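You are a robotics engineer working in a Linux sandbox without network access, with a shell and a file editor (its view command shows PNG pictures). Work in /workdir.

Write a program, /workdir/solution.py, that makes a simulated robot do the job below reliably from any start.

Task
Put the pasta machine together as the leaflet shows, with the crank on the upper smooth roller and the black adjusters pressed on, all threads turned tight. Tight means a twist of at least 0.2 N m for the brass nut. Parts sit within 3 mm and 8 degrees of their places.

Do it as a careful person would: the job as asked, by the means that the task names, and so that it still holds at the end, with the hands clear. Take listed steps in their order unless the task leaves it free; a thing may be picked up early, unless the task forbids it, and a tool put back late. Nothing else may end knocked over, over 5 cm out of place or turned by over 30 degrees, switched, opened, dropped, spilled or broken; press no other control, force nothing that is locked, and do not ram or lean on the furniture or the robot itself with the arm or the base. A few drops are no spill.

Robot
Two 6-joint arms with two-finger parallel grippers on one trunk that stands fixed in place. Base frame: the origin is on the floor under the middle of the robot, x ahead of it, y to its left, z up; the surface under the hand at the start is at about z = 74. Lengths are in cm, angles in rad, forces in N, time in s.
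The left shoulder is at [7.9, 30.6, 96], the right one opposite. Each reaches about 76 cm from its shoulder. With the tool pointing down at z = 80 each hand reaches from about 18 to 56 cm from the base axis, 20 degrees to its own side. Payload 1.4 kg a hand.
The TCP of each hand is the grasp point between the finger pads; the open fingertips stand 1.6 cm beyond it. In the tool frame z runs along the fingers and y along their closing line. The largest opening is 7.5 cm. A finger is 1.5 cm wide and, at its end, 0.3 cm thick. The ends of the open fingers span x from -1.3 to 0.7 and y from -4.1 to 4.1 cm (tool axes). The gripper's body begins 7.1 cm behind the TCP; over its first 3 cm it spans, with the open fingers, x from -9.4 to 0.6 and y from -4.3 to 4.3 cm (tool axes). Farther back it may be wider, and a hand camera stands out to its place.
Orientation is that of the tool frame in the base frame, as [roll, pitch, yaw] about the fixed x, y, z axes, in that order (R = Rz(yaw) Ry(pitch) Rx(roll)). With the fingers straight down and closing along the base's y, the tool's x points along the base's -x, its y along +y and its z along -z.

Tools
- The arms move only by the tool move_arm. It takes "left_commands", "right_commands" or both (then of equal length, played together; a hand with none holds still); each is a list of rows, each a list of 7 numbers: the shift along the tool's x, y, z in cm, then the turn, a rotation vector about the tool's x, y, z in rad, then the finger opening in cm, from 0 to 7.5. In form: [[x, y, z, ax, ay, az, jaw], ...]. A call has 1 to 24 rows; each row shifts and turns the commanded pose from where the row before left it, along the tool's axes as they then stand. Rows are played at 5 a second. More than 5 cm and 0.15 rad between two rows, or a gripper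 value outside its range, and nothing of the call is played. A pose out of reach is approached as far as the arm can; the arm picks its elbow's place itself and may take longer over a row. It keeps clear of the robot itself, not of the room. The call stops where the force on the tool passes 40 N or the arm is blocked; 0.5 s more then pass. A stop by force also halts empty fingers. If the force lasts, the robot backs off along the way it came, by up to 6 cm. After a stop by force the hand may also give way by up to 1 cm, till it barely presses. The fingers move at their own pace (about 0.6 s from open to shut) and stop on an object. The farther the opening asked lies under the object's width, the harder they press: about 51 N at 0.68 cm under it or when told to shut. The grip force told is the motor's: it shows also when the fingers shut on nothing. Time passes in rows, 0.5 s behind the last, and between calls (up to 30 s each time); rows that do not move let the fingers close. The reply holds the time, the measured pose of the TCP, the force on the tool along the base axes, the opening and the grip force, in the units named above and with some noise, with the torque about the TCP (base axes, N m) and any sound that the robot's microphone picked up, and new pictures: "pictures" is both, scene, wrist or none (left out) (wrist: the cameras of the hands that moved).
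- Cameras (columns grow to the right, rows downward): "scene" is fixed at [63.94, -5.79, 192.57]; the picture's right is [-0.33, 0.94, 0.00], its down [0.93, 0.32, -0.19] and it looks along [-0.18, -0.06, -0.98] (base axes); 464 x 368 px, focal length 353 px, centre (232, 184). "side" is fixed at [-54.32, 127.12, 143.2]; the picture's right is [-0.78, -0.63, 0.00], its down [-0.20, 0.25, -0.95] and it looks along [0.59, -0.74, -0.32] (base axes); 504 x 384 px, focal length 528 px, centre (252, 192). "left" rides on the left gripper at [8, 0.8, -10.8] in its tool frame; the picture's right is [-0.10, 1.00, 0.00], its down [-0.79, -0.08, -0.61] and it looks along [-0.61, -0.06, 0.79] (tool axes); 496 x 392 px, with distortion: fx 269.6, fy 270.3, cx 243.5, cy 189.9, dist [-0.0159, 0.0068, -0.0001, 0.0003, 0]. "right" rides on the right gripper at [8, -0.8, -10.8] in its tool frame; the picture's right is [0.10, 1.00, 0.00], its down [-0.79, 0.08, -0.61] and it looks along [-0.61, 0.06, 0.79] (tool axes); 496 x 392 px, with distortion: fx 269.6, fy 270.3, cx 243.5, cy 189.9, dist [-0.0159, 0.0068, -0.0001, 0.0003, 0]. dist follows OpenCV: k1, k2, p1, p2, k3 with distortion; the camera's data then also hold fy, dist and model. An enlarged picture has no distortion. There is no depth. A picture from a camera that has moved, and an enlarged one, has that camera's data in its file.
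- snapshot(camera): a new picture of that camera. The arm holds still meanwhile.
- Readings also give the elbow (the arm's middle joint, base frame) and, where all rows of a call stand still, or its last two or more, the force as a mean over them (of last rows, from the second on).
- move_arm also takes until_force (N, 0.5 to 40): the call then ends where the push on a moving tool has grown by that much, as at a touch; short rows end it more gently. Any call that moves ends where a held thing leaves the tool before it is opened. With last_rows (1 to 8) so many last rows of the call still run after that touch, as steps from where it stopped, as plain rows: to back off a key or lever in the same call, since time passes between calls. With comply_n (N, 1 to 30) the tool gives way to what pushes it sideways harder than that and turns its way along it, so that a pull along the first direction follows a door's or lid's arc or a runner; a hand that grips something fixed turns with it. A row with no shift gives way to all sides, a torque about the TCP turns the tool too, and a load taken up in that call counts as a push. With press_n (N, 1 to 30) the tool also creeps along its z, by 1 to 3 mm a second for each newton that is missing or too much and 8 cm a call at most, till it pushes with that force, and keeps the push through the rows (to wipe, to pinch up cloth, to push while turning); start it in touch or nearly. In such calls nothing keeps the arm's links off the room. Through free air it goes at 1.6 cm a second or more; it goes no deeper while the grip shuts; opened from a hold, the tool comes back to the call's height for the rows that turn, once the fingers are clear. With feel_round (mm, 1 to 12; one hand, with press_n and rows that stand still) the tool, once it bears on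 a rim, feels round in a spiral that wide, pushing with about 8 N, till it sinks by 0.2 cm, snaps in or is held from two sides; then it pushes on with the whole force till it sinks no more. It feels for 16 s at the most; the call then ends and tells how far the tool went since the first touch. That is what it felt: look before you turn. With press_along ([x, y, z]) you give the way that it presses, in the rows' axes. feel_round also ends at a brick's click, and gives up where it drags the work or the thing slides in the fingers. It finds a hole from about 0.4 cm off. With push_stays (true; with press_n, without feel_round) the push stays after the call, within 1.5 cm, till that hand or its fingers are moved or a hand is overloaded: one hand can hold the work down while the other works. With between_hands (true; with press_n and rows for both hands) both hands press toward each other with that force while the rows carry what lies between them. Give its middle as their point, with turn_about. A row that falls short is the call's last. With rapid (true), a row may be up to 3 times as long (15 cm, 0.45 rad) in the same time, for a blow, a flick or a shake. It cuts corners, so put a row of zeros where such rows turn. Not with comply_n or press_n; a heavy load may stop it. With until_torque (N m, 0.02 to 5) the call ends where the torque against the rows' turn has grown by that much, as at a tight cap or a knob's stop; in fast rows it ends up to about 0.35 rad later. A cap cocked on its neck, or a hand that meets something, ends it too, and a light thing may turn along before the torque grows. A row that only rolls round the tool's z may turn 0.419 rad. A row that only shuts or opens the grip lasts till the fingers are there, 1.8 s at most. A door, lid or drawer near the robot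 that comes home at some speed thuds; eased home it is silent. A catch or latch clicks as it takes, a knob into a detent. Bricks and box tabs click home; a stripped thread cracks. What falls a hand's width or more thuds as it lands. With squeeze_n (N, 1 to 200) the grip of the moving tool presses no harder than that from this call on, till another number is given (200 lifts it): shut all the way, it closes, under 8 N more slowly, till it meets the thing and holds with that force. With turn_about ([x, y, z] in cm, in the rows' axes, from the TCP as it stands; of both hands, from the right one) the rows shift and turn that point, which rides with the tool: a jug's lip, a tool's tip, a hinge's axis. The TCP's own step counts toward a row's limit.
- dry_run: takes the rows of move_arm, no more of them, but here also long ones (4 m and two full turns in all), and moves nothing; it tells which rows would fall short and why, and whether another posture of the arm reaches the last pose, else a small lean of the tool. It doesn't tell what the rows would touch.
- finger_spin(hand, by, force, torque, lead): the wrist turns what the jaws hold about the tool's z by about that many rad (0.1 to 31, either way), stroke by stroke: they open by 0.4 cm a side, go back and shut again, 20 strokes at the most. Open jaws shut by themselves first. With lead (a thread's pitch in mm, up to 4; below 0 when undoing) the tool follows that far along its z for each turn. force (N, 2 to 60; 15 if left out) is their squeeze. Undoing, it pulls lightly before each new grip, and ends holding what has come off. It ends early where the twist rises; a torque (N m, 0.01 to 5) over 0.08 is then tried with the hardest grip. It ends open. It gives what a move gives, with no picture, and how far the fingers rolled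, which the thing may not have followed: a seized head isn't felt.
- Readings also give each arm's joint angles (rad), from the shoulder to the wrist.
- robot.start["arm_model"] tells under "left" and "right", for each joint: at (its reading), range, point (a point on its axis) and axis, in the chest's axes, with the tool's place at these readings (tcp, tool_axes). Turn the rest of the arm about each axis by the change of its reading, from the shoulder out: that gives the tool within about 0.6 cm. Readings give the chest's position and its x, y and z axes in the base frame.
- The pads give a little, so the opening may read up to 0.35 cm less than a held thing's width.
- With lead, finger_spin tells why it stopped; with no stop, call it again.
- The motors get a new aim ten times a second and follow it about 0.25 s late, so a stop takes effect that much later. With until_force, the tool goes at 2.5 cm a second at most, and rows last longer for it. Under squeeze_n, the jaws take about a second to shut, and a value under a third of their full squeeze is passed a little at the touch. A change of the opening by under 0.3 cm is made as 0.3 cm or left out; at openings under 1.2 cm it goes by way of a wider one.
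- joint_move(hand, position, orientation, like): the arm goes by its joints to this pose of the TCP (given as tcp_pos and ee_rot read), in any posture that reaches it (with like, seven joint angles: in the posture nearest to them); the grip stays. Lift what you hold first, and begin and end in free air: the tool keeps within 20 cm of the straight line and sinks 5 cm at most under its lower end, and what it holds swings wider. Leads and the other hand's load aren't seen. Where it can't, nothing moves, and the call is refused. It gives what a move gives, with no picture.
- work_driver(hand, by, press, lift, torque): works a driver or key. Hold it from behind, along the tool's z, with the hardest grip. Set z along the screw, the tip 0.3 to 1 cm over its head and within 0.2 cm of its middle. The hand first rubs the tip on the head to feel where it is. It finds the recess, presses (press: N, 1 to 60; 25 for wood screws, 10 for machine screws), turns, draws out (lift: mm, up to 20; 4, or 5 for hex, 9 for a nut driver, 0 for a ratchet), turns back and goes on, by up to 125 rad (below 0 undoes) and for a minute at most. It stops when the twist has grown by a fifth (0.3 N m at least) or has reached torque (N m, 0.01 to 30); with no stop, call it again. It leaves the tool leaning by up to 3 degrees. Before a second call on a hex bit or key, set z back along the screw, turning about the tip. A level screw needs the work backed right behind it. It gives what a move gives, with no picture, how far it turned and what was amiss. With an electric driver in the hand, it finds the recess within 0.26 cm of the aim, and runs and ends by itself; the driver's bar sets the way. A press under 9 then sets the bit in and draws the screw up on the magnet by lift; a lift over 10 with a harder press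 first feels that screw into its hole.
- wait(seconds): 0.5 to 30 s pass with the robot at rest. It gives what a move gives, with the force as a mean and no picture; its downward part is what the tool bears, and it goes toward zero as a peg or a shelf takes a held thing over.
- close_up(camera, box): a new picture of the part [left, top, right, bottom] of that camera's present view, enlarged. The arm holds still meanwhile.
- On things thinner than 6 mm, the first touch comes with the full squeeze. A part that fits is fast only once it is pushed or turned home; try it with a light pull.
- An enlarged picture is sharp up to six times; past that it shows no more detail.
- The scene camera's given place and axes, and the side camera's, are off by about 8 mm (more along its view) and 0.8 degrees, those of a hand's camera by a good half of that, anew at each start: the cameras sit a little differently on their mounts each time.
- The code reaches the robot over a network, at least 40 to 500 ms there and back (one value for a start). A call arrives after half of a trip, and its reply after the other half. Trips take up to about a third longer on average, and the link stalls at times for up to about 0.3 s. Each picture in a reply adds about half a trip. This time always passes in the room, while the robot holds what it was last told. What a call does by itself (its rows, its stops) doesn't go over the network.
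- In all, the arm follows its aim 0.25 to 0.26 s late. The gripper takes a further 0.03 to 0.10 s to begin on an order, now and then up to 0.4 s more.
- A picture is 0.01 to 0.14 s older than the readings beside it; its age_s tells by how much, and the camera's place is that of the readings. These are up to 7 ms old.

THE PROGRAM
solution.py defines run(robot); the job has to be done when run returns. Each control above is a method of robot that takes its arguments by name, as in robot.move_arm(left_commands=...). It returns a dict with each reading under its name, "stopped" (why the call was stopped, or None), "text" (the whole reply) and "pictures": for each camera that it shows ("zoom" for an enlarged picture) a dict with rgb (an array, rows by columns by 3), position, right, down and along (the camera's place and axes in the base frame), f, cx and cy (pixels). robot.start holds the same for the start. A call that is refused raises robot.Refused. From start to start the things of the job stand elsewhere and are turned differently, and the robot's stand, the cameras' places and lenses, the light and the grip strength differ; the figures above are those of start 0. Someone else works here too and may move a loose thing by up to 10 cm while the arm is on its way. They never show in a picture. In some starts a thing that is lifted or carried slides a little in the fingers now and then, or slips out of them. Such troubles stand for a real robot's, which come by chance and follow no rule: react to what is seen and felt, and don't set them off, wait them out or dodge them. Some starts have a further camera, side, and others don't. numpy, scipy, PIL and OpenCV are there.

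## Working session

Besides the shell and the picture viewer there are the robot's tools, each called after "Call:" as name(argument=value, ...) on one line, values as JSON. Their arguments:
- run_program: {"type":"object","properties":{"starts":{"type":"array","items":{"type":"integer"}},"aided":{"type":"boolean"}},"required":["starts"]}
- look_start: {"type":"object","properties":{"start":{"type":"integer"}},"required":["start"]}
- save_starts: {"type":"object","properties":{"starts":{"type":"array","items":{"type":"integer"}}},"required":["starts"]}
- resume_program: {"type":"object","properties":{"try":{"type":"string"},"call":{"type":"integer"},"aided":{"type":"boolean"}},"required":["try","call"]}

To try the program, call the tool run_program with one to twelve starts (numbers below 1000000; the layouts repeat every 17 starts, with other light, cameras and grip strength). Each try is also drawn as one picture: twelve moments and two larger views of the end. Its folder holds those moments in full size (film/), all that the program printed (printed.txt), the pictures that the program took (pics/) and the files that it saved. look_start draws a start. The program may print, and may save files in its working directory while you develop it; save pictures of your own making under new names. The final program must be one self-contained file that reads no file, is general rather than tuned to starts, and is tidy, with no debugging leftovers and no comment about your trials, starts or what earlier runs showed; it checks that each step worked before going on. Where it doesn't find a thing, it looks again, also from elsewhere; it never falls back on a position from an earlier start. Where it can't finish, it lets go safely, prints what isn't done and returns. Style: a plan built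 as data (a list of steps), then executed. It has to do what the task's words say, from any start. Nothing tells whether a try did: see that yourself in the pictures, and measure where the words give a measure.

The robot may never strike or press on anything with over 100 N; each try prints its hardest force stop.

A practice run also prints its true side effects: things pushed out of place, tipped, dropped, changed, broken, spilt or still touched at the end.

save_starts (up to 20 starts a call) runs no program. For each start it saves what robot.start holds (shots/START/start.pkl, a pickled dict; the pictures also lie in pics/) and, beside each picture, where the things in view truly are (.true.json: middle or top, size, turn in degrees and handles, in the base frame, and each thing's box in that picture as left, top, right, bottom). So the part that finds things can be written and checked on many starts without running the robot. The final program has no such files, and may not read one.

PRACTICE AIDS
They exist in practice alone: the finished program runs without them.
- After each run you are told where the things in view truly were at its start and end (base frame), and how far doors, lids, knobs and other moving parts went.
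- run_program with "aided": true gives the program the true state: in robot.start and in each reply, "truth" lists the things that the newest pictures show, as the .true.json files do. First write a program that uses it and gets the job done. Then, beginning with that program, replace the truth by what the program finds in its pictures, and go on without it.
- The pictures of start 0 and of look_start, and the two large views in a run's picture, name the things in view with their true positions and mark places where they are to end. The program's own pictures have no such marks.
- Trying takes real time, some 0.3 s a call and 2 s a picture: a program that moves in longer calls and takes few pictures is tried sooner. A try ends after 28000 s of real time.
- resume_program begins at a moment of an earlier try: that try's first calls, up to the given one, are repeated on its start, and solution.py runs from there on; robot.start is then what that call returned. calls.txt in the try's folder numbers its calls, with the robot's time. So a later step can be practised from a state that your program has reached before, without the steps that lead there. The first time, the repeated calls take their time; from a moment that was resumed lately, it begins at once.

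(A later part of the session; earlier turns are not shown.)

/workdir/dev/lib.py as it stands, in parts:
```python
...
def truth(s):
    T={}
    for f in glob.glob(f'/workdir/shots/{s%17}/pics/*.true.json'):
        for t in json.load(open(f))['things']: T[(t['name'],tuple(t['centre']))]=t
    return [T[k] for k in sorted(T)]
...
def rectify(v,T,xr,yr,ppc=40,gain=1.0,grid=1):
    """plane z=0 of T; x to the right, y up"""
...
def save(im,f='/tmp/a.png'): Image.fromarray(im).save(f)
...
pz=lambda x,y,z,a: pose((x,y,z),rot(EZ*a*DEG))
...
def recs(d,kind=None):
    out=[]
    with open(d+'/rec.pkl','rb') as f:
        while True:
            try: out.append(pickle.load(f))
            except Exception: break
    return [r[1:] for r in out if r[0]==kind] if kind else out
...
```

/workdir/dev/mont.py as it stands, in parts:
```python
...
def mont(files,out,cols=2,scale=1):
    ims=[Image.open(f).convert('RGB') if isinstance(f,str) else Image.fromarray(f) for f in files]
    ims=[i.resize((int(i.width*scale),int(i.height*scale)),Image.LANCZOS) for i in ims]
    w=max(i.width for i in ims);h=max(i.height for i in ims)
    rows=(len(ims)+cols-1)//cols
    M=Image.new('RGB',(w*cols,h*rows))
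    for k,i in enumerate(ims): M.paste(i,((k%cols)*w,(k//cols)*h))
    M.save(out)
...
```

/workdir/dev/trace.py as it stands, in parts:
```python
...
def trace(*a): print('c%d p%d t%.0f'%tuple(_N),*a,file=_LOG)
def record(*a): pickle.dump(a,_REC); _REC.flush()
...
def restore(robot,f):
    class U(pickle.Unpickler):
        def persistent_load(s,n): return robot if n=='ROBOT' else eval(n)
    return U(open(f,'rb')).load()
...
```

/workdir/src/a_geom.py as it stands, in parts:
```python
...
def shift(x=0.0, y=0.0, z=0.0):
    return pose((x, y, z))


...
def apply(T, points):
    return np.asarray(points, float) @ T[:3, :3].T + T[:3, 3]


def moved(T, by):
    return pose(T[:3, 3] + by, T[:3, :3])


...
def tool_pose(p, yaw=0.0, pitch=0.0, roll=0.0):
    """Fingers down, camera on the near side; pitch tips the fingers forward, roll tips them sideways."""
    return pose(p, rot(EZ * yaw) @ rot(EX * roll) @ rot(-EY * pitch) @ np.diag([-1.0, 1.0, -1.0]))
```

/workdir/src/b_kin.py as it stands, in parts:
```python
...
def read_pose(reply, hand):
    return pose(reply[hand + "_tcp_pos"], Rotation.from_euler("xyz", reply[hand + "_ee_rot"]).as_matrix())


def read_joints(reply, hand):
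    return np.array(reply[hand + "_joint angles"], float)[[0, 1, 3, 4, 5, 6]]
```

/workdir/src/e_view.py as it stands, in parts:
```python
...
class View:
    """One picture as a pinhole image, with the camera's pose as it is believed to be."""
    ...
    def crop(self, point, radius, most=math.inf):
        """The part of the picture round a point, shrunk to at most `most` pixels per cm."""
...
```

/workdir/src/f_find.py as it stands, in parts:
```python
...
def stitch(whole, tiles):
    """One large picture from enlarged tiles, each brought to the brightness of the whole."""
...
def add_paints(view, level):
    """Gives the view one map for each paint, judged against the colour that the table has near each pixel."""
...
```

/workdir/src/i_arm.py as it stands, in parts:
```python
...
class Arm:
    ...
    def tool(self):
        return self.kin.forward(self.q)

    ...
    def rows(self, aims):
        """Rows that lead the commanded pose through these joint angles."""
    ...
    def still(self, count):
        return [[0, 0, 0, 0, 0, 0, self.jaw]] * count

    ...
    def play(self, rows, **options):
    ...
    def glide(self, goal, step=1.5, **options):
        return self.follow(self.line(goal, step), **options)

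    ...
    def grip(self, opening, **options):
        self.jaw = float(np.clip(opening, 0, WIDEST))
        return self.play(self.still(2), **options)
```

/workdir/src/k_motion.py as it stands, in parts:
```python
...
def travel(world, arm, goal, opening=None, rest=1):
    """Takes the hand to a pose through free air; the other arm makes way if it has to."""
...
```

```bash
cd /workdir; cat dev/build.py dev/trace.py dev/lib.py dev/t_survey.py dev/t_show.py dev/mont.py; ls runs; ls start0/pics; ls /tmp/*.py | head -50
```

```text
#!/usr/bin/env python3
"""build.py [extra files...]: concatenates src/*.py (+extras) into solution.py"""
import sys,glob
fs=sorted(glob.glob('/workdir/src/*.py'))+sys.argv[1:]
open('/workdir/solution.py','w').write('\n\n\n'.join(open(f).read().strip('\n') for f in fs)+'\n')
import pickle, sys, os, traceback
np.set_printoptions(precision=2,suppress=True,linewidth=200)
cv2.setNumThreads(1)
_LOG=open('log.txt','w',buffering=1); _REC=open('rec.pkl','wb'); _T0=time.time(); _N=[0,0,0.0]
def trace(*a): print('c%d p%d t%.0f'%tuple(_N),*a,file=_LOG)
def record(*a): pickle.dump(a,_REC); _REC.flush()
class Counted:
    def __init__(s,r): s.r=r; s.start=r.start; s.Refused=r.Refused
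    def __getattr__(s,n):
        def call(**k):
            _N[0]+=1; out=getattr(s.r,n)(**k); _N[1]+=bool(out.get('pictures')); _N[2]=out.get('time',_N[2]); return out
        return call
def _names():
    d={id(v):k for k,v in globals().items() if isinstance(v,(type,Kind,Shape)) and getattr(v,'__module__',__name__)==__name__}
    d.update({id(v.shape):k+'.shape' for k,v in globals().items() if isinstance(v,Kind)}); return d
def checkpoint(world,tag):
    names=_names()
    class P(pickle.Pickler):
        def persistent_id(s,o): return 'ROBOT' if o is world.robot else names.get(id(o))
        def reducer_override(s,o):
            return (getattr,(type(o),'__new__')) if False else NotImplemented
    with open('state_%d.pkl'%_N[0],'wb') as f: P(f,protocol=1).dump(world)
    trace('CHECKPOINT',tag,'real %.0f cpu %.0f'%(time.time()-_T0,time.process_time()))
def restore(robot,f):
    class U(pickle.Unpickler):
        def persistent_load(s,n): return robot if n=='ROBOT' else eval(n)
    return U(open(f,'rb')).load()
def run(robot):
    try: main(Counted(robot))
    except Exception: trace(traceback.format_exc()); print('CRASH')
    trace('END real %.0f cpu %.0f'%(time.time()-_T0,time.process_time()))
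import glob,pickle,json,sys,os
for _f in sorted(glob.glob('/workdir/src/*.py')):
    exec(compile(open(_f).read(),_f,'exec'),globals())
np.set_printoptions(precision=3,suppress=True,linewidth=170)
from mont import mont
from PIL import Image
def start(s): return pickle.load(open(f'/workdir/shots/{s}/start.pkl','rb'))
def truth(s):
    T={}
    for f in glob.glob(f'/workdir/shots/{s%17}/pics/*.true.json'):
        for t in json.load(open(f))['things']: T[(t['name'],tuple(t['centre']))]=t
    return [T[k] for k in sorted(T)]
def loadpic(f):
    d=json.load(open(f[:-4]+'.json')); d['rgb']=np.array(Image.open(f).convert('RGB')); return d
def overlay(v,bodies,scale=2,crop=None,gain=1.0):
    im=cv2.resize(np.clip(v.rgb*float(gain),0,255).astype(np.uint8),None,fx=scale,fy=scale,interpolation=cv2.INTER_CUBIC)
    bl=Solids((b.shape,b.T) for b in bodies)
    for b in bodies:
        if not b.matched: continue
        e=v.visible(b.shape,b.T,bl,most=3000)
        for p in (v.project(apply(b.T,e[:,:3]))+.5)*scale-.5:
            cv2.circle(im,(int(p[0]*8),int(p[1]*8)),8,(0,255,255),-1,cv2.LINE_AA,3)
    return im
def rectify(v,T,xr,yr,ppc=40,gain=1.0,grid=1):
    """plane z=0 of T; x to the right, y up"""
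    xs=np.arange(xr[0],xr[1],1/ppc); ys=np.arange(yr[1],yr[0],-1/ppc)
    P=np.stack([*np.meshgrid(xs,ys),np.zeros((len(ys),len(xs)))],-1)
    im=cv2.remap(np.clip(v.rgb*float(gain),0,255).astype(np.uint8),v.project(apply(T,P)).astype(np.float32),None,cv2.INTER_CUBIC)
    o=im.copy()
    for x in np.arange(math.ceil(xr[0]),xr[1],grid):
        u=int(round((x-xr[0])*ppc)); cv2.line(o,(u,0),(u,im.shape[0]),(0,255,255),1); cv2.putText(im,'%g'%x,(u+2,12),0,.4,(255,255,0))
    for y in np.arange(math.ceil(yr[0]),yr[1],grid):
        u=int(round((yr[1]-y)*ppc)); cv2.line(o,(0,u),(im.shape[1],u),(0,255,255),1); cv2.putText(im,'%g'%y,(2,u-2),0,.4,(255,255,0))
    return cv2.addWeighted(im,.75,o,.25,0)
def save(im,f='/tmp/a.png'): Image.fromarray(im).save(f)
import inspect
from scipy.spatial import cKDTree
pz=lambda x,y,z,a: pose((x,y,z),rot(EZ*a*DEG))
def coarse(v,bodies,reach=130,blur=5,rolls=(-4,-2,0,2,4),depths=(-1.5,0,1.5),top=5,sd=(1,3)):
    T0=v.T; c=[]; bl=Solids((b.shape,b.T) for b in bodies)
    for ro in rolls:
        for dz in depths:
            v.T=T0@pose((0,0,dz),rot(EZ*ro*DEG)); P=[];N=[]
            for b in bodies:
                e=v.visible(b.shape,b.T,bl,150); p,n=v.normals(apply(b.T,e[:,:3]),e[:,3:]@b.T[:3,:3].T); P.append(p);N.append(n)
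            sh,sc=v.slide(np.vstack(P),np.vstack(N),reach,blur); k=sc.argmax(); m=np.vstack(P).mean(0)
            a,b_=unit(v.rays(m)),unit(v.rays(m+sh[k])); c.append((sc[k],nudge(v.T,np.r_[0,0,0,np.cross(b_,a)])))
    best=None
    for s,T in sorted(c,key=lambda x:-x[0])[:top]:
        v.T=T; cam=Unknown(T0,spread(*sd)); cam.T=T; fit([(v,cam)],bodies,(12,8,6,4,3,3,2)); su=np.mean([b.support for b in bodies])
        if best is None or su>best[0]: best=(su,cam)
    v.T=best[1].T; return best
def dimfit(make,items,free=None,fixed=(),iters=8,sd=0.3,init={},**kw):
    """items: (view,cam,T)"""
    th={k:p.default for k,p in inspect.signature(make).parameters.items() if isinstance(p.default,float)}; th.update(init)
    free=[k for k in (free or th) if k not in fixed]; th0=dict(th)
    for it in range(iters):
        S=make(**th,**kw); SS=[make(**{**th,k:th[k]+1e-4},**kw) for k in free]; n=len(free); N=n+6*len(items)
        H=np.zeros((N,N)); g=np.zeros(N); H[:n,:n]=np.eye(n)/sd**2; g[:n]=-np.array([th[k]-th0[k] for k in free])/sd**2
        reach=[10,8,8,6,5,4,3,3,3,3,3,3][it]
        for i,(v,cam,T) in enumerate(items):
            b=Body(S,T); e=v.visible(S,T,Solids([(S,T)]),2000); eye=apply(inv(T),v.T[:3,3])
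            r,c,J=edge_rows(v,cam,b,e,reach,[cam]); px,nr=v.normals(apply(T,e[:,:3]),e[:,3:]@T[:3,:3].T)
            A=np.zeros((len(e),N)); A[:,n+6*i:n+6*i+6]=J
            for j,S2 in enumerate(SS):
                c2=S2.contour(eye); d,ix=cKDTree(c2).query(e); A[:,j]=((v.project(apply(T,c2[ix,:3]))-px)*nr).sum(1)/1e-4*(d<1e-3)
            w=c/(1+(r/(reach*.5))**2)**2/4; H+=A.T@(A*w[:,None]); g+=A.T@(w*r); s=slice(n+6*i,n+6*i+6); H[s,s]+=cam.info; g[s]-=cam.info@cam.offset
        st=np.linalg.solve(H,g); cov=np.linalg.inv(H)
        for j,k in enumerate(free): th[k]+=st[j]
        for i,(v,cam,T) in enumerate(items): cam.T=nudge(cam.T,st[n+6*i:n+6*i+6],cam.pivot); v.T=cam.T
    print(make.__name__,', '.join('%s=%.2f(%.0f)'%(k,th[k],100*cov[j,j]**.5) for j,k in enumerate(free)))
    return make(**th,**kw)
def true_pose(t):
    """part origin pose from a truth entry (tilt ignored)"""
    T=pz(*t['centre'],t['yaw']); n=t['name']
    if 'base' in n: return T@shift(1.8,0,-6.6)
    if 'roller' in n: return T@shift(-.55)
    return T@shift(0,0,-t['size'][2]/2)
def trace(*a): print(*a)
def record(*a): pass
def recs(d,kind=None):
    out=[]
    with open(d+'/rec.pkl','rb') as f:
        while True:
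            try: out.append(pickle.load(f))
            except Exception: break
    return [r[1:] for r in out if r[0]==kind] if kind else out
def restore(robot,f):
    class U(pickle.Unpickler):
        def persistent_load(s,n): return robot if n=='ROBOT' else eval(n)
    return U(open(f,'rb')).load()
def checkpoint(*a): pass
from lib import *
cv2.setNumThreads(1)
def table_area(v,level):
    t=cv2.resize(v.paints[TABLE],None,fx=.25,fy=.25,interpolation=cv2.INTER_AREA)>200
    lab,n=ndimage.label(cv2.erode(t.astype(np.uint8),np.ones((3,3)))); big=np.bincount(lab.ravel()); big[0]=0
    ys,xs=np.nonzero(np.isin(lab,np.flatnonzero(big>0.1*big.max())))
    m=np.zeros(v.size[::-1],np.uint8); cv2.fillConvexPoly(m,cv2.convexHull(np.stack([xs,ys],1)*4),1)
    P=v.project([(15,-62,74),(80,-62,74),(80,62,74),(15,62,74)]); w=np.zeros_like(m); cv2.fillConvexPoly(w,P.astype(np.int32),1)
    return cv2.dilate(m,np.ones((25,25)))&w
out={}
for s in SS:
    pic,tl=pickle.load(open(glob.glob(f'/workdir/runs/01[12]_start{s}/tiles.pkl')[0],'rb'))
    t0=time.time(); v=add_paints(View(stitch(pic,[z for _,z in tl]),pickle.load(open(f'data/cam{s}.pkl','rb'))),74); al=table_area(v,74)
    others=[]; line='%d %.1fs'%(s,time.time()-t0); tr=truth(s); out[s]=[]
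    for k,n in KIT.items():
        f=search(v,k,74,others,n,al); others+=[(k.shape,x.T) for x in f]; line+=' |'+k.name.split()[-1][:3]+(' MISS' if len(f)<n else ''); out[s]+=[(k.name,x.T,x.score) for x in f]
        for x in f:
            c=[t for t in tr if k.name in t['name']]; line+=' %02d'%(100*x.score)
            if c:
                t=min(c,key=lambda t:np.linalg.norm(true_pose(t)[:3,3]-x.T[:3,3])); e=np.linalg.norm((true_pose(t)@shift(0,0,0))[:3,3]-x.T[:3,3]); a=wrap((heading(x.T)-t['yaw']*DEG)*2*math.pi/k.rests[0].turns)*k.rests[0].turns/2/math.pi/DEG if k.rests[0].turns else 0
                if (e>.6 or abs(a)>5) and k not in (CRANK,NUT): line+='(%.1f,%.0f)'%(e,a)
    print(line,'%.0fs'%(time.time()-t0))
pickle.dump(out,open('data/found.pkl','wb'))
from lib import *
out=pickle.load(open('data/found.pkl','rb')); K={k.name:k for k in KIT}; ims=[]
pal=np.array([(0,90,0),(130,130,160),(255,255,255),(0,0,255),(255,200,0),(255,0,0),(130,70,20)])
for s in SS:
    pic,tl=pickle.load(open(glob.glob(f'/workdir/runs/01[12]_start{s}/tiles.pkl')[0],'rb'))
    v=add_paints(View(stitch(pic,[z for _,z in tl]),pickle.load(open(f'data/cam{s}.pkl','rb'))),74)
    rgb=v.rgb.copy(); v.rgb=overlay(v,[Body(K[n].shape,T) for n,T,sc in out[s]],1); ims.append(rectify(v,pz(0,0,74,-90),(-62,62),(18,82),ppc=5.5,grid=1000))
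    v.rgb=np.clip(np.einsum('khw,kc->hwc',v.paints/255,pal),0,255).astype(np.uint8); ims.append(rectify(v,pz(0,0,74,-90),(-62,62),(18,82),ppc=5.5,grid=1000))
mont(ims,'/tmp/a.png',2)
import sys
from PIL import Image
def mont(files,out,cols=2,scale=1):
    ims=[Image.open(f).convert('RGB') if isinstance(f,str) else Image.fromarray(f) for f in files]
    ims=[i.resize((int(i.width*scale),int(i.height*scale)),Image.LANCZOS) for i in ims]
    w=max(i.width for i in ims);h=max(i.height for i in ims)
    rows=(len(ims)+cols-1)//cols
    M=Image.new('RGB',(w*cols,h*rows))
    for k,i in enumerate(ims): M.paste(i,((k%cols)*w,(k//cols)*h))
    M.save(out)
if __name__=='__main__':
    mont(sys.argv[4:],sys.argv[1],int(sys.argv[2]),float(sys.argv[3]))
002_start0
003_start1
005_start2
006_start2
007_start2
008_start2
009_start2
010_start2
011_start17
011_start18
011_start19
011_start20
011_start21
011_start22
011_start23
011_start24
011_start25
012_start26
012_start27
012_start28
012_start29
012_start30
012_start31
012_start32
012_start33
013_start19
013_start21
013_start29
014_start21
000_left.json
000_left.png
000_right.json
000_right.png
000_scene.json
000_scene.png
000_side.json
000_side.png
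/tmp/c.py
/tmp/d.py
/tmp/e.py
/tmp/f.py
/tmp/x.py
```

View /workdir/start0/pics/000_scene.png

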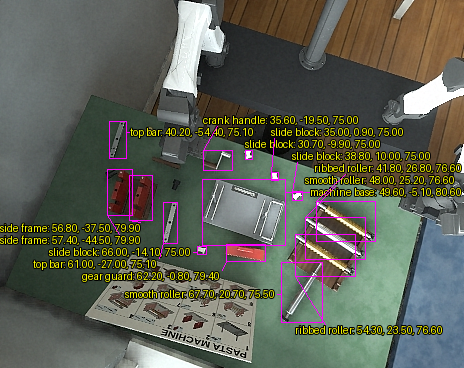

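```bash
cd /workdir/dev; cat > /tmp/c.py <<'E'
from lib import *
for s in range(17):
    o={}
    for t in truth(s): o.setdefault(t['name'].split()[-1][:3] if 'roller' not in t['name'] else t['name'][:3],[]).append('%.0f,%.0f,%.1f/%.0f'%(*t['centre'][:2],t['centre'][2]-74,t['yaw']))
    print(s,' '.join(k+':'+' '.join(v) for k,v in o.items()))
E
python3 - < /tmp/c.py; cat /tmp/x.py; tail -5 ../runs/014_start21/log.txt; tail -3 ../runs/014_start21/calls.txt
```

```text
0 nut:36,-27,0.9/113 han:36,-20,1.0/-92 gua:62,-1,5.4/9 bas:50,-5,6.6/-90 rib:42,27,2.6/-105 54,24,2.6/-105 fra:57,-38,5.9/-85 57,-44,5.9/-85 blo:31,-10,1.0/-149 35,1,1.0/29 39,10,1.0/142 66,-14,1.0/90 smo:48,25,2.6/-105 68,21,1.5/164 bar:40,-54,1.1/-85 61,-27,1.1/-83
1 nut:62,-28,0.9/-106 han:42,4,1.0/-78 gua:66,34,5.4/-101 bas:59,14,6.6/-81 rib:33,48,2.6/-103 46,45,2.6/-103 fra:55,-21,5.9/-90 55,-14,5.9/-90 blo:31,14,1.0/76 41,21,1.0/-87 45,12,1.0/-59 46,-6,1.0/95 smo:40,46,2.6/-103 59,50,1.5/36 bar:34,-13,2.3/-110 66,-6,1.1/-80
2 nut:58,4,0.9/162 han:30,-3,1.0/-91 gua:58,27,5.4/-10 bas:46,3,6.6/-90 rib:29,32,2.6/-90 42,32,2.6/-90 fra:55,-30,5.9/-115 58,-24,5.9/-115 blo:28,17,1.0/135 33,8,1.0/166 34,14,1.0/-24 41,-13,1.0/-22 smo:35,32,2.6/-90 48,32,2.6/-90 bar:30,-16,1.1/-116 38,-38,1.1/-19
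3 nut:56,-12,0.9/-134 han:41,2,1.0/-90 gua:67,26,5.4/119 bas:57,6,6.6/-92 rib:38,38,2.6/-85 50,39,2.6/-85 fra:60,-27,5.9/-93 60,-20,5.9/-93 blo:41,24,1.0/-6 44,-9,1.0/2 44,19,1.0/-94 46,10,1.0/-22 smo:44,39,2.6/-85 63,47,1.5/43 bar:42,-27,2.3/-103 43,-21,2.3/-88
4 nut:46,-15,0.9/-11 han:31,6,1.0/-107 gua:60,-4,5.4/-130 bas:46,8,6.6/-90 rib:32,38,2.6/-94 63,21,1.3/-91 fra:61,-27,5.9/-94 61,-20,5.9/-94 blo:25,17,1.0/92 35,17,1.0/17 46,25,1.0/-81 57,19,1.0/120 smo:38,38,2.6/-94 55,40,1.5/-113 bar:24,-30,1.1/2 38,-37,1.1/103
5 nut:40,6,0.9/-13 han:37,-10,1.0/-83 gua:64,-3,5.4/166 bas:51,-2,6.6/-90 rib:33,24,2.6/-94 46,23,2.6/-94 fra:58,-28,5.9/-80 59,-35,5.9/-80 blo:34,-18,1.0/-127 53,-19,1.0/60 60,14,1.0/-68 66,8,1.0/-143 smo:39,24,2.6/-94 57,31,1.3/98 bar:38,-31,2.3/-124 40,-24,2.3/61
6 nut:48,-24,0.9/162 han:37,-7,1.0/-87 gua:66,7,5.4/29 bas:52,11,6.6/-89 rib:31,39,2.6/-92 44,39,2.6/-92 fra:60,-16,5.9/-71 62,-22,5.9/-71 blo:34,9,1.0/105 35,16,1.0/72 40,13,1.0/12 63,35,1.0/-25 smo:38,39,2.6/-92 51,39,2.6/-92 bar:52,-36,1.1/-175 60,-11,1.1/-67
7 nut:36,-13,0.9/16 han:36,1,1.0/-84 gua:68,-1,5.4/59 bas:51,-1,6.6/-91 rib:33,27,2.6/-85 63,30,1.3/67 fra:55,-26,5.9/-85 55,-34,5.9/-85 blo:38,14,1.0/168 62,-13,1.0/137 63,-19,1.0/-84 66,7,1.0/147 smo:39,28,2.6/-85 52,29,2.6/-85 bar:29,-38,1.1/24 36,-29,2.3/-102
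8 nut:38,-28,0.9/164 han:28,14,1.0/-86 gua:61,7,5.4/23 bas:46,8,6.6/-90 rib:28,37,2.6/-90 41,37,2.6/-90 fra:57,-18,5.9/-77 59,-25,5.9/-77 blo:24,25,1.0/1 30,-1,1.0/21 45,-11,1.0/152 54,23,1.0/11 smo:35,37,2.6/-90 55,40,1.3/100 bar:31,-19,2.3/-89 31,-13,2.3/-89
9 nut:55,-40,0.9/56 han:37,2,1.0/-110 gua:64,3,5.4/-165 bas:51,11,6.6/-91 rib:33,40,2.6/-91 46,40,2.6/-91 fra:62,-26,5.9/-119 65,-20,5.9/-119 blo:34,16,1.0/27 38,17,1.0/123 46,-9,1.0/-63 72,32,1.0/-72 smo:39,40,2.6/-91 52,40,2.6/-91 bar:40,-25,2.3/100 61,-10,1.1/92
10 nut:43,-32,0.9/-143 han:35,-1,1.0/-96 gua:66,35,5.4/-4 bas:50,11,6.6/-88 rib:34,42,2.6/-107 46,38,2.6/-107 fra:54,-29,5.9/-101 56,-22,5.9/-101 blo:35,14,1.0/-141 36,8,1.0/-103 37,21,1.0/138 62,3,1.0/-168 smo:52,36,2.6/-107 61,27,1.3/-88 bar:38,-22,2.3/-93 67,-7,1.1/-33
11 nut:65,-10,0.9/-94 han:35,-10,1.0/-70 gua:66,15,5.4/135 bas:50,-2,6.6/91 rib:34,27,2.6/-89 47,27,2.6/-89 fra:54,-36,5.9/-91 54,-29,5.9/-91 blo:29,28,1.0/158 33,2,1.0/-62 39,11,1.0/131 47,-21,1.0/93 smo:41,27,2.6/-89 61,29,1.5/149 bar:42,-28,1.8/172 52,-45,1.1/141
12 nut:47,22,0.9/149 han:40,8,1.0/-122 gua:74,35,5.4/-73 bas:62,6,6.6/72 rib:40,42,2.6/-85 53,43,2.6/-85 fra:58,-15,5.9/-81 60,-22,5.9/-81 blo:34,41,1.0/123 35,46,1.0/154 40,-1,1.0/174 56,24,1.0/-176 smo:46,43,2.6/-85 59,44,2.6/-85 bar:40,-16,2.3/-61 62,-17,1.9/98
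13 nut:50,-36,0.9/-47 han:40,6,1.0/-114 gua:68,20,5.4/149 bas:55,2,6.6/-92 rib:37,32,2.6/-90 50,32,2.6/-90 fra:65,-22,5.9/-73 67,-29,5.9/-73 blo:66,9,1.0/172 68,-9,1.0/178 70,5,1.0/-74 73,-5,1.0/149 smo:44,32,2.6/-90 57,32,2.6/-90 bar:36,-36,1.1/4 46,-22,2.3/-112
14 nut:71,-25,0.9/-180 han:42,-2,1.0/-90 gua:70,17,5.4/-26 bas:55,6,6.6/-89 rib:40,32,2.6/-74 52,36,2.6/-74 fra:56,-24,5.9/-69 59,-31,5.9/-69 blo:34,-13,1.0/-180 38,-13,1.0/165 67,1,1.0/104 77,29,1.0/139 smo:46,34,2.6/-74 68,44,1.3/-83 bar:38,-27,2.1/-136 39,-44,1.1/-164
15 nut:53,-15,0.9/-46 han:34,-7,1.0/-94 gua:64,-1,5.4/140 bas:50,2,6.6/-91 rib:41,36,2.6/-100 54,33,2.6/-100 fra:55,-31,5.9/-90 55,-24,5.9/-90 blo:50,18,1.0/21 61,10,1.0/13 64,15,1.0/156 67,10,1.0/177 smo:47,34,2.6/-100 71,28,1.4/6 bar:29,-20,1.1/-177 38,-32,2.3/95
16 nut:61,-11,0.9/31 han:39,7,1.0/-89 gua:71,8,5.4/-12 bas:55,7,6.6/-88 rib:38,36,2.6/-91 63,46,1.3/95 fra:68,-18,5.9/-89 68,-24,5.9/-89 blo:36,17,1.0/91 40,-3,1.0/99 41,21,1.0/-160 52,24,1.0/91 smo:45,36,2.6/-91 58,36,2.6/-91 bar:35,-22,1.1/-7 57,-34,1.1/39
def main(robot):
    world=World(robot)
    clear_the_view(world); world.survey()
    for arm in world.arms.values():
        calibrate(world,arm,6); c=world.calibration
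        for t in c.TERMS: trace(t,c.x[c.at[arm.hand,t]]*(1e3 if t!='mount' else np.repeat([1,57.3],3)),np.sqrt(np.diag(c.P))[c.at[arm.hand,t]]*(1e3 if t!='mount' else np.repeat([1,57.3],3)))
        trace(world.machine[:3,3],heading(world.machine)/DEG); checkpoint(world,"cal")
        rng=np.random.default_rng(1)
        for k in range(4):
            T=tool_pose((rng.uniform(30,42),-arm.kin.side*rng.uniform(5,30),92),rng.uniform(-.5,.5),rng.uniform(0,.6))
            if arm.kin.margin(T)[0]<.1: continue
            travel(world,arm,T); 
            for i in range(3):
                arm.settle(T,.04); T=moved(T,rng.normal(0,.15,3))
            arm.glide(moved(T,(0,0,-2))); record('glide',arm.miss(moved(T,(0,0,-2))))
    trace('end',arm.reply['time'])
c105 p23 t186 drift [ 0.04  0.72  0.4  -0.18 -0.78  0.54] [0.7  0.88 0.92 1.25 1.33 1.34]
c105 p23 t186 [45.77  7.12 73.88] -89.254477383523
c105 p23 t186 CHECKPOINT cal real 137 cpu 11
c170 p23 t276 end 276.1
c170 p23 t276 END real 198 cpu 12
168 273.1 s move_arm
169 274.3 s move_arm
170 276.1 s move_arm
```

```bash
cd /workdir; cat > /tmp/x.py <<'E'
def main(robot):
    world=restore(robot,'/workdir/runs/014_start21/state_105.pkl')
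    arm=world.arms['right']
    T=tool_pose((40,-8,98),0.3,0.35)
    travel(world,arm,T,rest=3)
    def step(dq,rest,tag):
        r=arm.rows([arm.aim+dq])+arm.still(rest)
        arm.play(r); record('step',tag,arm.aim,arm.read,read_joints(arm.reply,'right'),arm.reply['time'])
    for j,big in ((0,.02),(1,.05),(2,.05),(3,.05),(4,.04)):
        e=np.eye(6)[j]
        step(e*big,2,(j,'big')); step(0*e,4,(j,'wait'))
        for k in range(5): step(e*.001,0,(j,'+1'))
        for k in range(3): step(e*.003,0,(j,'+3'))
        step(0*e,4,(j,'wait'))
        lead=(arm.aim-arm.read)[j]
        step(-e*lead*1.6,1,(j,'rev'))
        for k in range(10): step(-e*abs(lead)*.1,0,(j,'-'))
        step(0*e,4,(j,'wait'))
        step(-e*(arm.aim-arm.read)[j],1,(j,'mid'))
    M=world.machine
    rods=[apply(M,(s*8.3,0,10.5)) for s in (-1,1)]; p=min(rods,key=lambda p:p[1])
    G=tool_pose(p,0.5,0.7)
    travel(world,arm,G@shift(z=-7),4.0); arm.glide(G); arm.grip(0); trace('width',arm.width)
    arm.glide(moved(G,(-9,0,0)),step=.7,free=False); trace(arm.reply['text'][:600])
    arm.grip(5); arm.glide(arm.tool@shift(z=-7),free=False)
E
python3 dev/build.py dev/trace.py /tmp/x.py
```

```text
(no output)
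```

Call:
resume_program(try="014_start21", call=105)

```text
start 21: the program ran to its end; ended at 347 s after 127 calls; force stops 0; side effects: none; picture: runs/015_start21/film.png
truly, at the start (base frame, cm): machine base middle [45.9, 8.5, 80.6], turned -90.0 degrees; smooth roller middle [38.0, 37.9, 76.6], turned -94.0 degrees; ribbed roller middle [63.4, 20.7, 75.3], turned -91.0 degrees; smooth roller middle [54.6, 40.0, 75.5], turned -113.0 degrees; ribbed roller middle [31.6, 38.3, 76.6], turned -94.0 degrees; slide block middle [45.7, 25.0, 75.0], turned -81.0 degrees; slide block middle [34.6, 16.6, 75.0], turned 17.0 degrees; side frame middle [61.1, -19.9, 79.9], turned -94.0 degrees; top bar middle [38.3, -37.2, 75.1], turned 103.0 degrees; slide block middle [25.4, 17.3, 75.0], turned 92.0 degrees; slide block middle [56.9, 19.3, 75.0], turned 120.0 degrees; side frame middle [60.6, -26.9, 79.9], turned -94.0 degrees; top bar middle [24.4, -30.5, 75.1], turned 2.0 degrees; gear guard middle [60.5, -3.7, 79.4], turned -130.0 degrees; crank handle middle [31.4, 6.2, 75.0], turned -107.0 degrees; brass nut middle [46.0, -14.6, 74.9], turned -11.0 degrees
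truly, at the end (base frame, cm): machine base middle [41.8, 7.0, 80.6], turned -109.0 degrees; smooth roller middle [38.0, 37.9, 76.6], turned -94.0 degrees; ribbed roller middle [63.4, 20.7, 75.3], turned -91.0 degrees; smooth roller middle [54.6, 40.0, 75.5], turned -113.0 degrees; ribbed roller middle [31.6, 38.3, 76.6], turned -94.0 degrees; slide block middle [45.7, 25.0, 75.0], turned -81.0 degrees; slide block middle [34.6, 16.6, 75.0], turned 17.0 degrees; side frame middle [61.1, -19.9, 79.9], turned -94.0 degrees; top bar middle [38.3, -37.2, 75.1], turned 103.0 degrees; slide block middle [25.4, 17.3, 75.0], turned 92.0 degrees; slide block middle [56.9, 19.3, 75.0], turned 120.0 degrees; side frame middle [60.6, -26.9, 79.9], turned -94.0 degrees; top bar middle [24.4, -30.5, 75.1], turned 2.0 degrees; gear guard middle [60.5, -3.7, 79.4], turned -130.0 degrees; crank handle middle [29.9, 6.7, 75.0], turned -109.0 degrees; brass nut middle [46.0, -14.6, 74.9], turned -11.0 degrees
```

```bash
cd /workdir/dev; cat ../runs/015_start21/log.txt | cut -c1-900; cat > /tmp/c.py <<'E'
from lib import *
np.set_printoptions(precision=1,suppress=True,linewidth=170)
R=recs('../runs/015_start21','step'); prev=None
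for tag,aim,read,raw,t in R:
    if prev is not None: print(tag[0],'%4s'%tag[1],'lead %5.1f'%((aim-read)[tag[0]]*1e3),' '.join('%5.1f'%v for v in (read-prev)*1e3))
    prev=read
E
python3 - < /tmp/c.py
```

```text
c124 p0 t338 width 0.76
c125 p0 t343 time: 342.6
left_tcp_pos: [24.23, 33.62, 101.1]
left_ee_rot: [-3.138, 0.129, -2.941]
left_wrist_force: [0.2, 0.1, -0.2]
left_moment: [-0.01, -0.03, -0.03]
left_grip_width: 7.51
left_finger_force: 0.2
left_joint angles: [-0.199, -0.271, 0.0, 1.922, 1.361, 1.567, 0.002]
left_elbow: [1.0, 29.01, 121.41]
right_tcp_pos: [38.31, -2.03, 84.77]
right_ee_rot: [-3.13, 0.751, -2.702]
right_wrist_force: [4.7, -1.6, -3.4]
right_moment: [0.37, 0.09, -0.06]
right_grip_width: 0.78
right_finger_force: 55.1
right_joint angles: [0.782, 0.321, 0.0, 2.155, -0.052, 1.812, 0.255]
right_elbow: [13.3, -22.73, 121.1]
r
c127 p0 t346 END real 184 cpu 1
0 wait lead   5.3   0.1  -0.6   1.2  -0.4  -0.0   0.0
0   +1 lead   5.9   0.4  -0.0   0.0   0.0  -1.2  -0.1
0   +1 lead   6.9   0.1  -0.1   0.1   0.1  -0.0   0.0
0   +1 lead   7.4   0.4  -0.2  -0.0   0.1  -0.2   0.1
0   +1 lead   8.3   0.1   0.4   0.2  -0.1  -0.1  -1.2
0   +1 lead   9.1   0.2  -1.4   1.7  -0.7  -0.1   0.1
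0   +3 lead   8.1   4.0  -0.5   0.1   0.5   0.4  -0.1
0   +3 lead   7.0   4.1   0.1  -0.2  -0.2  -0.0   0.2
0   +3 lead   8.0   2.0   0.1   0.1   0.0  -0.4  -0.2
0 wait lead   7.8   0.2  -0.0   0.0   0.0  -0.1   0.0
0  rev lead  -2.2  -2.5  -0.2   0.4   0.5   0.4  -1.6
0    - lead  -2.9  -0.1  -0.0   0.1   0.1   0.0  -0.0
0    - lead  -1.9  -1.8  -0.9   0.1  -0.7  -0.1  -0.2
0    - lead  -2.7   0.1  -0.1   0.1   0.1  -0.0   0.0
0    - lead  -3.5   0.0   0.0   0.0   0.0   0.0   0.0
0    - lead  -3.1  -1.2  -0.1   0.1   0.1  -0.3   0.0
0    - lead  -3.6  -0.3   0.3   0.2  -0.0   0.1  -0.2
0    - lead  -4.4   0.0  -0.2   0.2  -0.6  -0.1  -1.7
0    - lead  -4.9  -0.2   0.0  -0.0  -0.0   0.1  -0.0
0    - lead  -5.7   0.0  -0.1  -0.0  -0.1   0.1  -0.0
0    - lead  -5.7  -0.8  -1.0   0.5  -0.1  -0.4  -0.0
0 wait lead  -5.5  -0.2  -0.5   1.1  -0.6   0.1  -0.0
0  mid lead  -1.6   1.6  -0.1  -0.1   0.0   0.2   0.2
1  big lead  19.1   1.8   7.2   0.1   0.0   0.3  -0.2
1 wait lead  18.0  -0.0   1.0  -0.5   0.3  -0.1  -0.0
1   +1 lead  18.9  -0.0   0.1   0.1  -0.0  -0.0   0.0
1   +1 lead  19.9   0.0   0.0   0.0   0.0   0.0   0.0
1   +1 lead  20.8  -0.6   0.1   0.2   0.1   0.2   0.2
1   +1 lead  18.5   0.7   3.4   0.4   0.1  -0.4  -0.1
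1   +1 lead  19.3  -0.9   0.2   0.0  -0.1   0.3   0.1
1   +3 lead  22.1  -0.9   0.2   0.0  -0.1  -0.4  -0.0
1   +3 lead  25.1  -0.1   0.0   0.5  -1.4   0.0  -0.1
1   +3 lead  24.6   1.4   3.5  -0.0   0.3   0.2  -0.1
1 wait lead  24.9   0.1  -0.3   1.3  -0.5  -0.0   0.0
1  rev lead -13.6  -1.7  -1.4  -1.1   0.5  -0.2   0.0
1    - lead -15.9   1.4  -0.2  -0.3  -0.1   0.2  -0.2
1    - lead -18.2   0.4  -0.2  -0.0   0.1  -0.2   0.1
1    - lead -20.7  -1.5   0.0  -0.0  -0.0  -0.2   0.1
1    - lead -23.0   0.0  -0.2  -0.1  -0.1  -0.0  -0.0
1    - lead -24.4   1.1  -1.1   0.4  -0.1   0.3  -0.2
1    - lead -26.7  -1.1  -0.2  -0.0   0.1  -0.3   0.2
1    - lead -29.2   0.4  -0.0  -0.2  -0.1  -1.0   0.1
1    - lead -31.3  -0.7  -0.3  -0.1   0.1   0.2  -0.2
1    - lead -29.6   0.5  -4.2   0.1  -0.3  -0.2   0.1
1    - lead -31.8   0.2  -0.3  -0.1   0.1  -0.1   0.0
1 wait lead -31.6   0.1  -0.2   0.0   0.1  -0.0   0.0
1  mid lead  -1.6   1.2   1.6  -0.2  -0.0   0.2  -0.2
2  big lead  16.6  -1.7  -0.4  34.8   0.1   0.8   0.1
2 wait lead  16.4  -0.3   0.0   0.2   0.1  -0.8  -0.1
2   +1 lead  16.2   0.0  -0.4   1.2  -0.6   0.0   0.0
2   +1 lead  17.0  -0.0   0.0   0.2   0.1  -0.1  -1.7
2   +1 lead   8.8   1.3   0.2   9.2   0.1   0.5   1.4
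2   +1 lead   9.1  -0.0  -0.4   0.7  -0.1   0.0  -0.0
2   +1 lead   9.5  -0.0  -0.7   0.6  -0.2  -0.0   0.0
2   +3 lead  12.6  -0.7   1.2  -0.1   0.5  -0.6  -1.4
2   +3 lead  14.4   1.3  -0.6   1.2  -0.4   0.3  -0.2
2   +3 lead   5.9  -1.6  -0.7  11.5  -0.4  -0.1  -0.0
2 wait lead   5.6  -0.1   0.3   0.3   0.2  -0.1  -0.0
2  rev lead  -2.8  -0.2   0.9  -0.6   0.1   0.1  -0.1
2    - lead  -3.3   0.1   0.0  -0.1  -0.1  -0.0   0.0
2    - lead  -3.8  -0.1   0.1  -0.1  -0.1   0.0  -0.0
2    - lead  -4.3   0.0  -0.1  -0.1   0.0   0.0  -0.0
2    - lead  -4.8  -0.1   0.1  -0.1  -0.1   0.0  -0.0
2    - lead  -4.2   0.1   0.5  -1.1   0.3   0.0   0.0
2    - lead  -4.6   1.4  -0.1  -0.1  -0.0   0.2   0.1
2    - lead  -5.0   0.0  -0.1  -0.2  -0.2  -0.1   0.0
2    - lead  -5.4  -1.1  -0.1  -0.1  -0.0  -0.3  -0.1
2    - lead  -5.9  -0.2  -0.1  -0.1   0.0   0.1  -0.1
2    - lead  -6.3  -0.1   0.1  -0.1  -0.1   0.0  -0.0
2 wait lead  -6.9  -0.0  -0.3   0.6  -1.4  -0.0  -0.0
2  mid lead   0.8   0.1   0.4  -0.8   1.2  -0.2   0.1
3  big lead  14.1  -1.7  -0.3   0.3  28.4  -3.8  -0.2
3 wait lead  13.5   0.0   0.4  -1.2   0.6   0.1  -0.0
3   +1 lead  14.7   0.0   0.1  -0.1  -0.2  -0.0   0.0
3   +1 lead  15.6  -0.1  -0.0   0.1   0.1   0.0  -0.0
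3   +1 lead  16.6   0.0   0.0  -0.0  -0.0  -0.1  -0.8
3   +1 lead  17.5   0.1  -0.1   0.1   0.1  -0.0   0.0
3   +1 lead  19.1   0.0  -0.5   1.1  -0.5   0.0   0.0
3   +3 lead  16.8   0.1   1.0  -1.0   5.2  -0.2  -0.2
3   +3 lead  15.8  -0.1  -0.3  -0.1   4.0   0.2   0.0
3   +3 lead  18.8  -0.1  -0.0   0.1   0.1   0.1  -0.0
3 wait lead  19.2   0.1  -0.6   1.2  -0.4  -0.0   0.0
3  rev lead -11.8  -0.1   0.7  -1.3   0.3   0.0   0.2
3    - lead -12.5  -0.0  -0.2   0.5  -1.2  -0.0  -0.0
3    - lead -13.8  -0.0  -0.0  -0.5  -0.6  -0.2  -0.0
3    - lead -13.9   0.0  -0.6   1.7  -1.8   0.0  -0.0
3    - lead -16.2  -0.1   0.6  -1.2   0.4   0.0  -0.0
3    - lead -18.1   0.1   0.0  -0.1  -0.1  -0.1   0.0
3    - lead -20.0   0.0   0.0   0.0   0.0   0.0   0.0
3    - lead -12.2  -0.1  -0.4   0.9  -9.7   0.3  -0.1
3    - lead -14.7  -0.0   0.5  -1.1   0.5  -0.0  -0.0
3    - lead -15.7  -0.1  -0.6   0.8  -0.9  -0.2  -0.0
3    - lead -16.9  -0.0   0.0   0.3  -0.7  -0.0  -0.0
3 wait lead -16.9   0.0   0.0   0.0   0.0   0.0   0.0
3  mid lead  -0.7  -0.1   0.2  -0.1   0.7   0.0  -0.0
4  big lead  24.2  -1.0   0.3   0.1  -0.0   7.1  -0.1
4 wait lead  24.2   0.0   0.0   0.0   0.0   0.0   0.0
4   +1 lead  25.1  -0.2   0.0  -0.0  -0.0   0.1  -0.1
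4   +1 lead  17.3   1.4  -0.0   0.1  -0.1   8.8   0.3
4   +1 lead  18.2  -0.2   0.0  -0.0  -0.0   0.1  -0.1
4   +1 lead  19.3  -0.5  -0.1   0.3  -0.5  -0.1  -0.0
4   +1 lead  20.3  -0.1  -0.0   0.1   0.1   0.0  -0.0
4   +3 lead  23.2  -0.2   0.1  -0.3   0.6   0.1  -0.0
4   +3 lead  17.9   1.9  -0.2  -0.0   0.2   8.3  -0.1
4   +3 lead  19.4  -0.7  -0.0   0.2  -0.7   1.5   0.3
4 wait lead  19.4  -0.0   0.1   0.1  -0.0  -0.0   0.0
4  rev lead  -8.5   0.5  -0.1  -0.1   0.9  -3.2  -0.2
4    - lead -10.6   1.5  -0.1   0.3  -0.6   0.2   0.1
4    - lead  -7.0  -3.6   0.0   0.1  -0.1  -5.5  -0.3
4    - lead -10.5   1.6   0.0  -0.4   0.6   1.5   0.0
4    - lead  -9.5  -1.1   0.0   0.4  -0.4  -2.9   0.1
4    - lead -11.3  -0.0  -0.0  -0.0  -0.0  -0.2  -0.0
4    - lead -13.2  -0.0   0.1   0.1  -0.0  -0.0   0.0
4    - lead -14.9   1.5  -0.0   0.0   0.0  -0.2   0.3
4    - lead -13.4  -0.6  -0.1   0.0   0.0  -3.5  -0.1
4    - lead -15.1   0.1   0.2   0.0  -0.1  -0.2   0.0
4    - lead -17.0   0.1   0.0   0.1   0.2  -0.1   0.0
4 wait lead -17.0   0.0   0.0   0.0   0.0   0.0   0.0
4  mid lead  -2.2  -0.9  -0.4   1.2  -0.7   2.2  -0.1
```

```bash
cd /workdir; cat > /tmp/x.py <<'E'
def main(robot):
    R=read_pose(robot.start,'right')[:3,:3]
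    d=R.T@np.array([-.6,-.35,0])
    for k in range(2):
        r=robot.move_arm(right_commands=[[*d,0,0,0,0]]*9+[[0]*7]*2); trace(r['right_tcp_pos'],r['right_wrist_force'])
    robot.move_arm(right_commands=[[0,0,0,0,0,0,6]]*4)
    d=R.T@np.array([0,0,2.])
    robot.move_arm(right_commands=[[*d,0,0,0,6]]*5)
E
python3 dev/build.py dev/trace.py /tmp/x.py
```

```text
(no output)
```

Call:
resume_program(try="015_start21", call=230)

```text
start 21: the program ran to its end; ended at 353 s after 4 calls; force stops 0; side effects: none; picture: runs/016_start21/film.png
truly, at the start (base frame, cm): machine base middle [45.9, 8.5, 80.6], turned -90.0 degrees; smooth roller middle [38.0, 37.9, 76.6], turned -94.0 degrees; ribbed roller middle [63.4, 20.7, 75.3], turned -91.0 degrees; smooth roller middle [54.6, 40.0, 75.5], turned -113.0 degrees; ribbed roller middle [31.6, 38.3, 76.6], turned -94.0 degrees; slide block middle [45.7, 25.0, 75.0], turned -81.0 degrees; slide block middle [34.6, 16.6, 75.0], turned 17.0 degrees; side frame middle [61.1, -19.9, 79.9], turned -94.0 degrees; top bar middle [38.3, -37.2, 75.1], turned 103.0 degrees; slide block middle [25.4, 17.3, 75.0], turned 92.0 degrees; slide block middle [56.9, 19.3, 75.0], turned 120.0 degrees; side frame middle [60.6, -26.9, 79.9], turned -94.0 degrees; top bar middle [24.4, -30.5, 75.1], turned 2.0 degrees; gear guard middle [60.5, -3.7, 79.4], turned -130.0 degrees; crank handle middle [31.4, 6.2, 75.0], turned -107.0 degrees; brass nut middle [46.0, -14.6, 74.9], turned -11.0 degrees
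truly, at the end (base frame, cm): machine base middle [32.8, 0.1, 80.6], turned -125.0 degrees; smooth roller middle [38.0, 37.9, 76.6], turned -94.0 degrees; ribbed roller middle [63.4, 20.7, 75.3], turned -91.0 degrees; smooth roller middle [54.6, 40.0, 75.5], turned -113.0 degrees; ribbed roller middle [31.6, 38.3, 76.6], turned -94.0 degrees; slide block middle [45.7, 25.0, 75.0], turned -81.0 degrees; slide block middle [33.7, 16.8, 75.0], turned 2.0 degrees; side frame middle [61.1, -19.9, 79.9], turned -94.0 degrees; top bar middle [38.3, -37.2, 75.1], turned 103.0 degrees; slide block middle [25.4, 17.3, 75.0], turned 92.0 degrees; slide block middle [56.9, 19.3, 75.0], turned 120.0 degrees; side frame middle [60.6, -26.9, 79.9], turned -94.0 degrees; top bar middle [24.4, -30.5, 75.1], turned 2.0 degrees; gear guard middle [60.5, -3.7, 79.4], turned -130.0 degrees; crank handle middle [24.8, 8.3, 75.0], turned -126.0 degrees; brass nut middle [46.0, -14.6, 74.9], turned -11.0 degrees
```

```bash
cd /workdir/runs/016_start21; ls . film; python3 -c "
from PIL import Image
i=Image.open('film.png'); print(i.size); w,h=i.size; i.crop((0,int(h*.58),w,h)).save('/tmp/a.png')"
```

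```text
.:
calls.txt
film
film.png
log.txt
printed.txt
rec.pkl
solution.py

film:
00_186s.png
01_196s.png
02_208s.png
03_219s.png
04_231s.png
05_245s.png
06_272s.png
07_286s.png
08_302s.png
09_318s.png
10_337s.png
11_353s.png
(1280, 1000)
```

View /tmp/a.png

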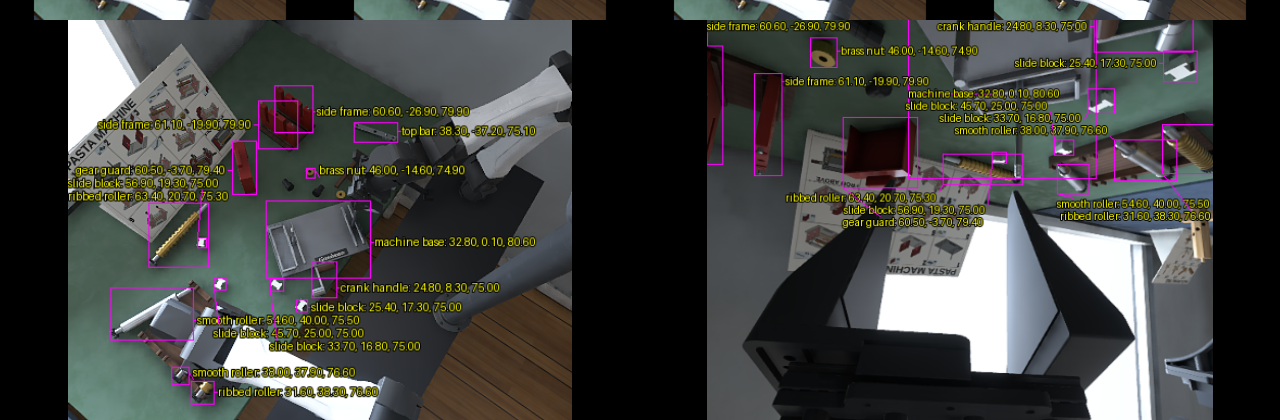

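```bash
cd /workdir/dev
cat >> lib.py <<'E'
def sview(s,paints=True):
    pic,tl=pickle.load(open(glob.glob(f'/workdir/runs/01[12]_start{s}/tiles.pkl')[0],'rb'))
    v=View(stitch(pic,[z for _,z in tl]),pickle.load(open(f'/workdir/dev/data/cam{s}.pkl','rb')))
    return add_paints(v,74) if paints else v
E
cat > /tmp/c.py <<'E'
from lib import *
ims=[]
for s in (17,18,19,20,21,22,23,24):
    v=sview(s,False); t=[t for t in truth(s) if 'crank' in t['name']][0]
    if s==17: print(t)
    ims.append(rectify(v,pz(*t['centre'],t['yaw']),(-6,6),(-6,6),ppc=26,grid=2,gain=1.2))
mont(ims,'/tmp/a.png',4)
E
python3 - < /tmp/c.py
```

```text
{'name': 'crank handle', 'centre': [35.6, -19.5, 75.0], 'size': [8.0, 2.0, 7.5], 'yaw': -92.0, 'tilt': 90, 'foot_top_z': [74.0, 76.0]}
```

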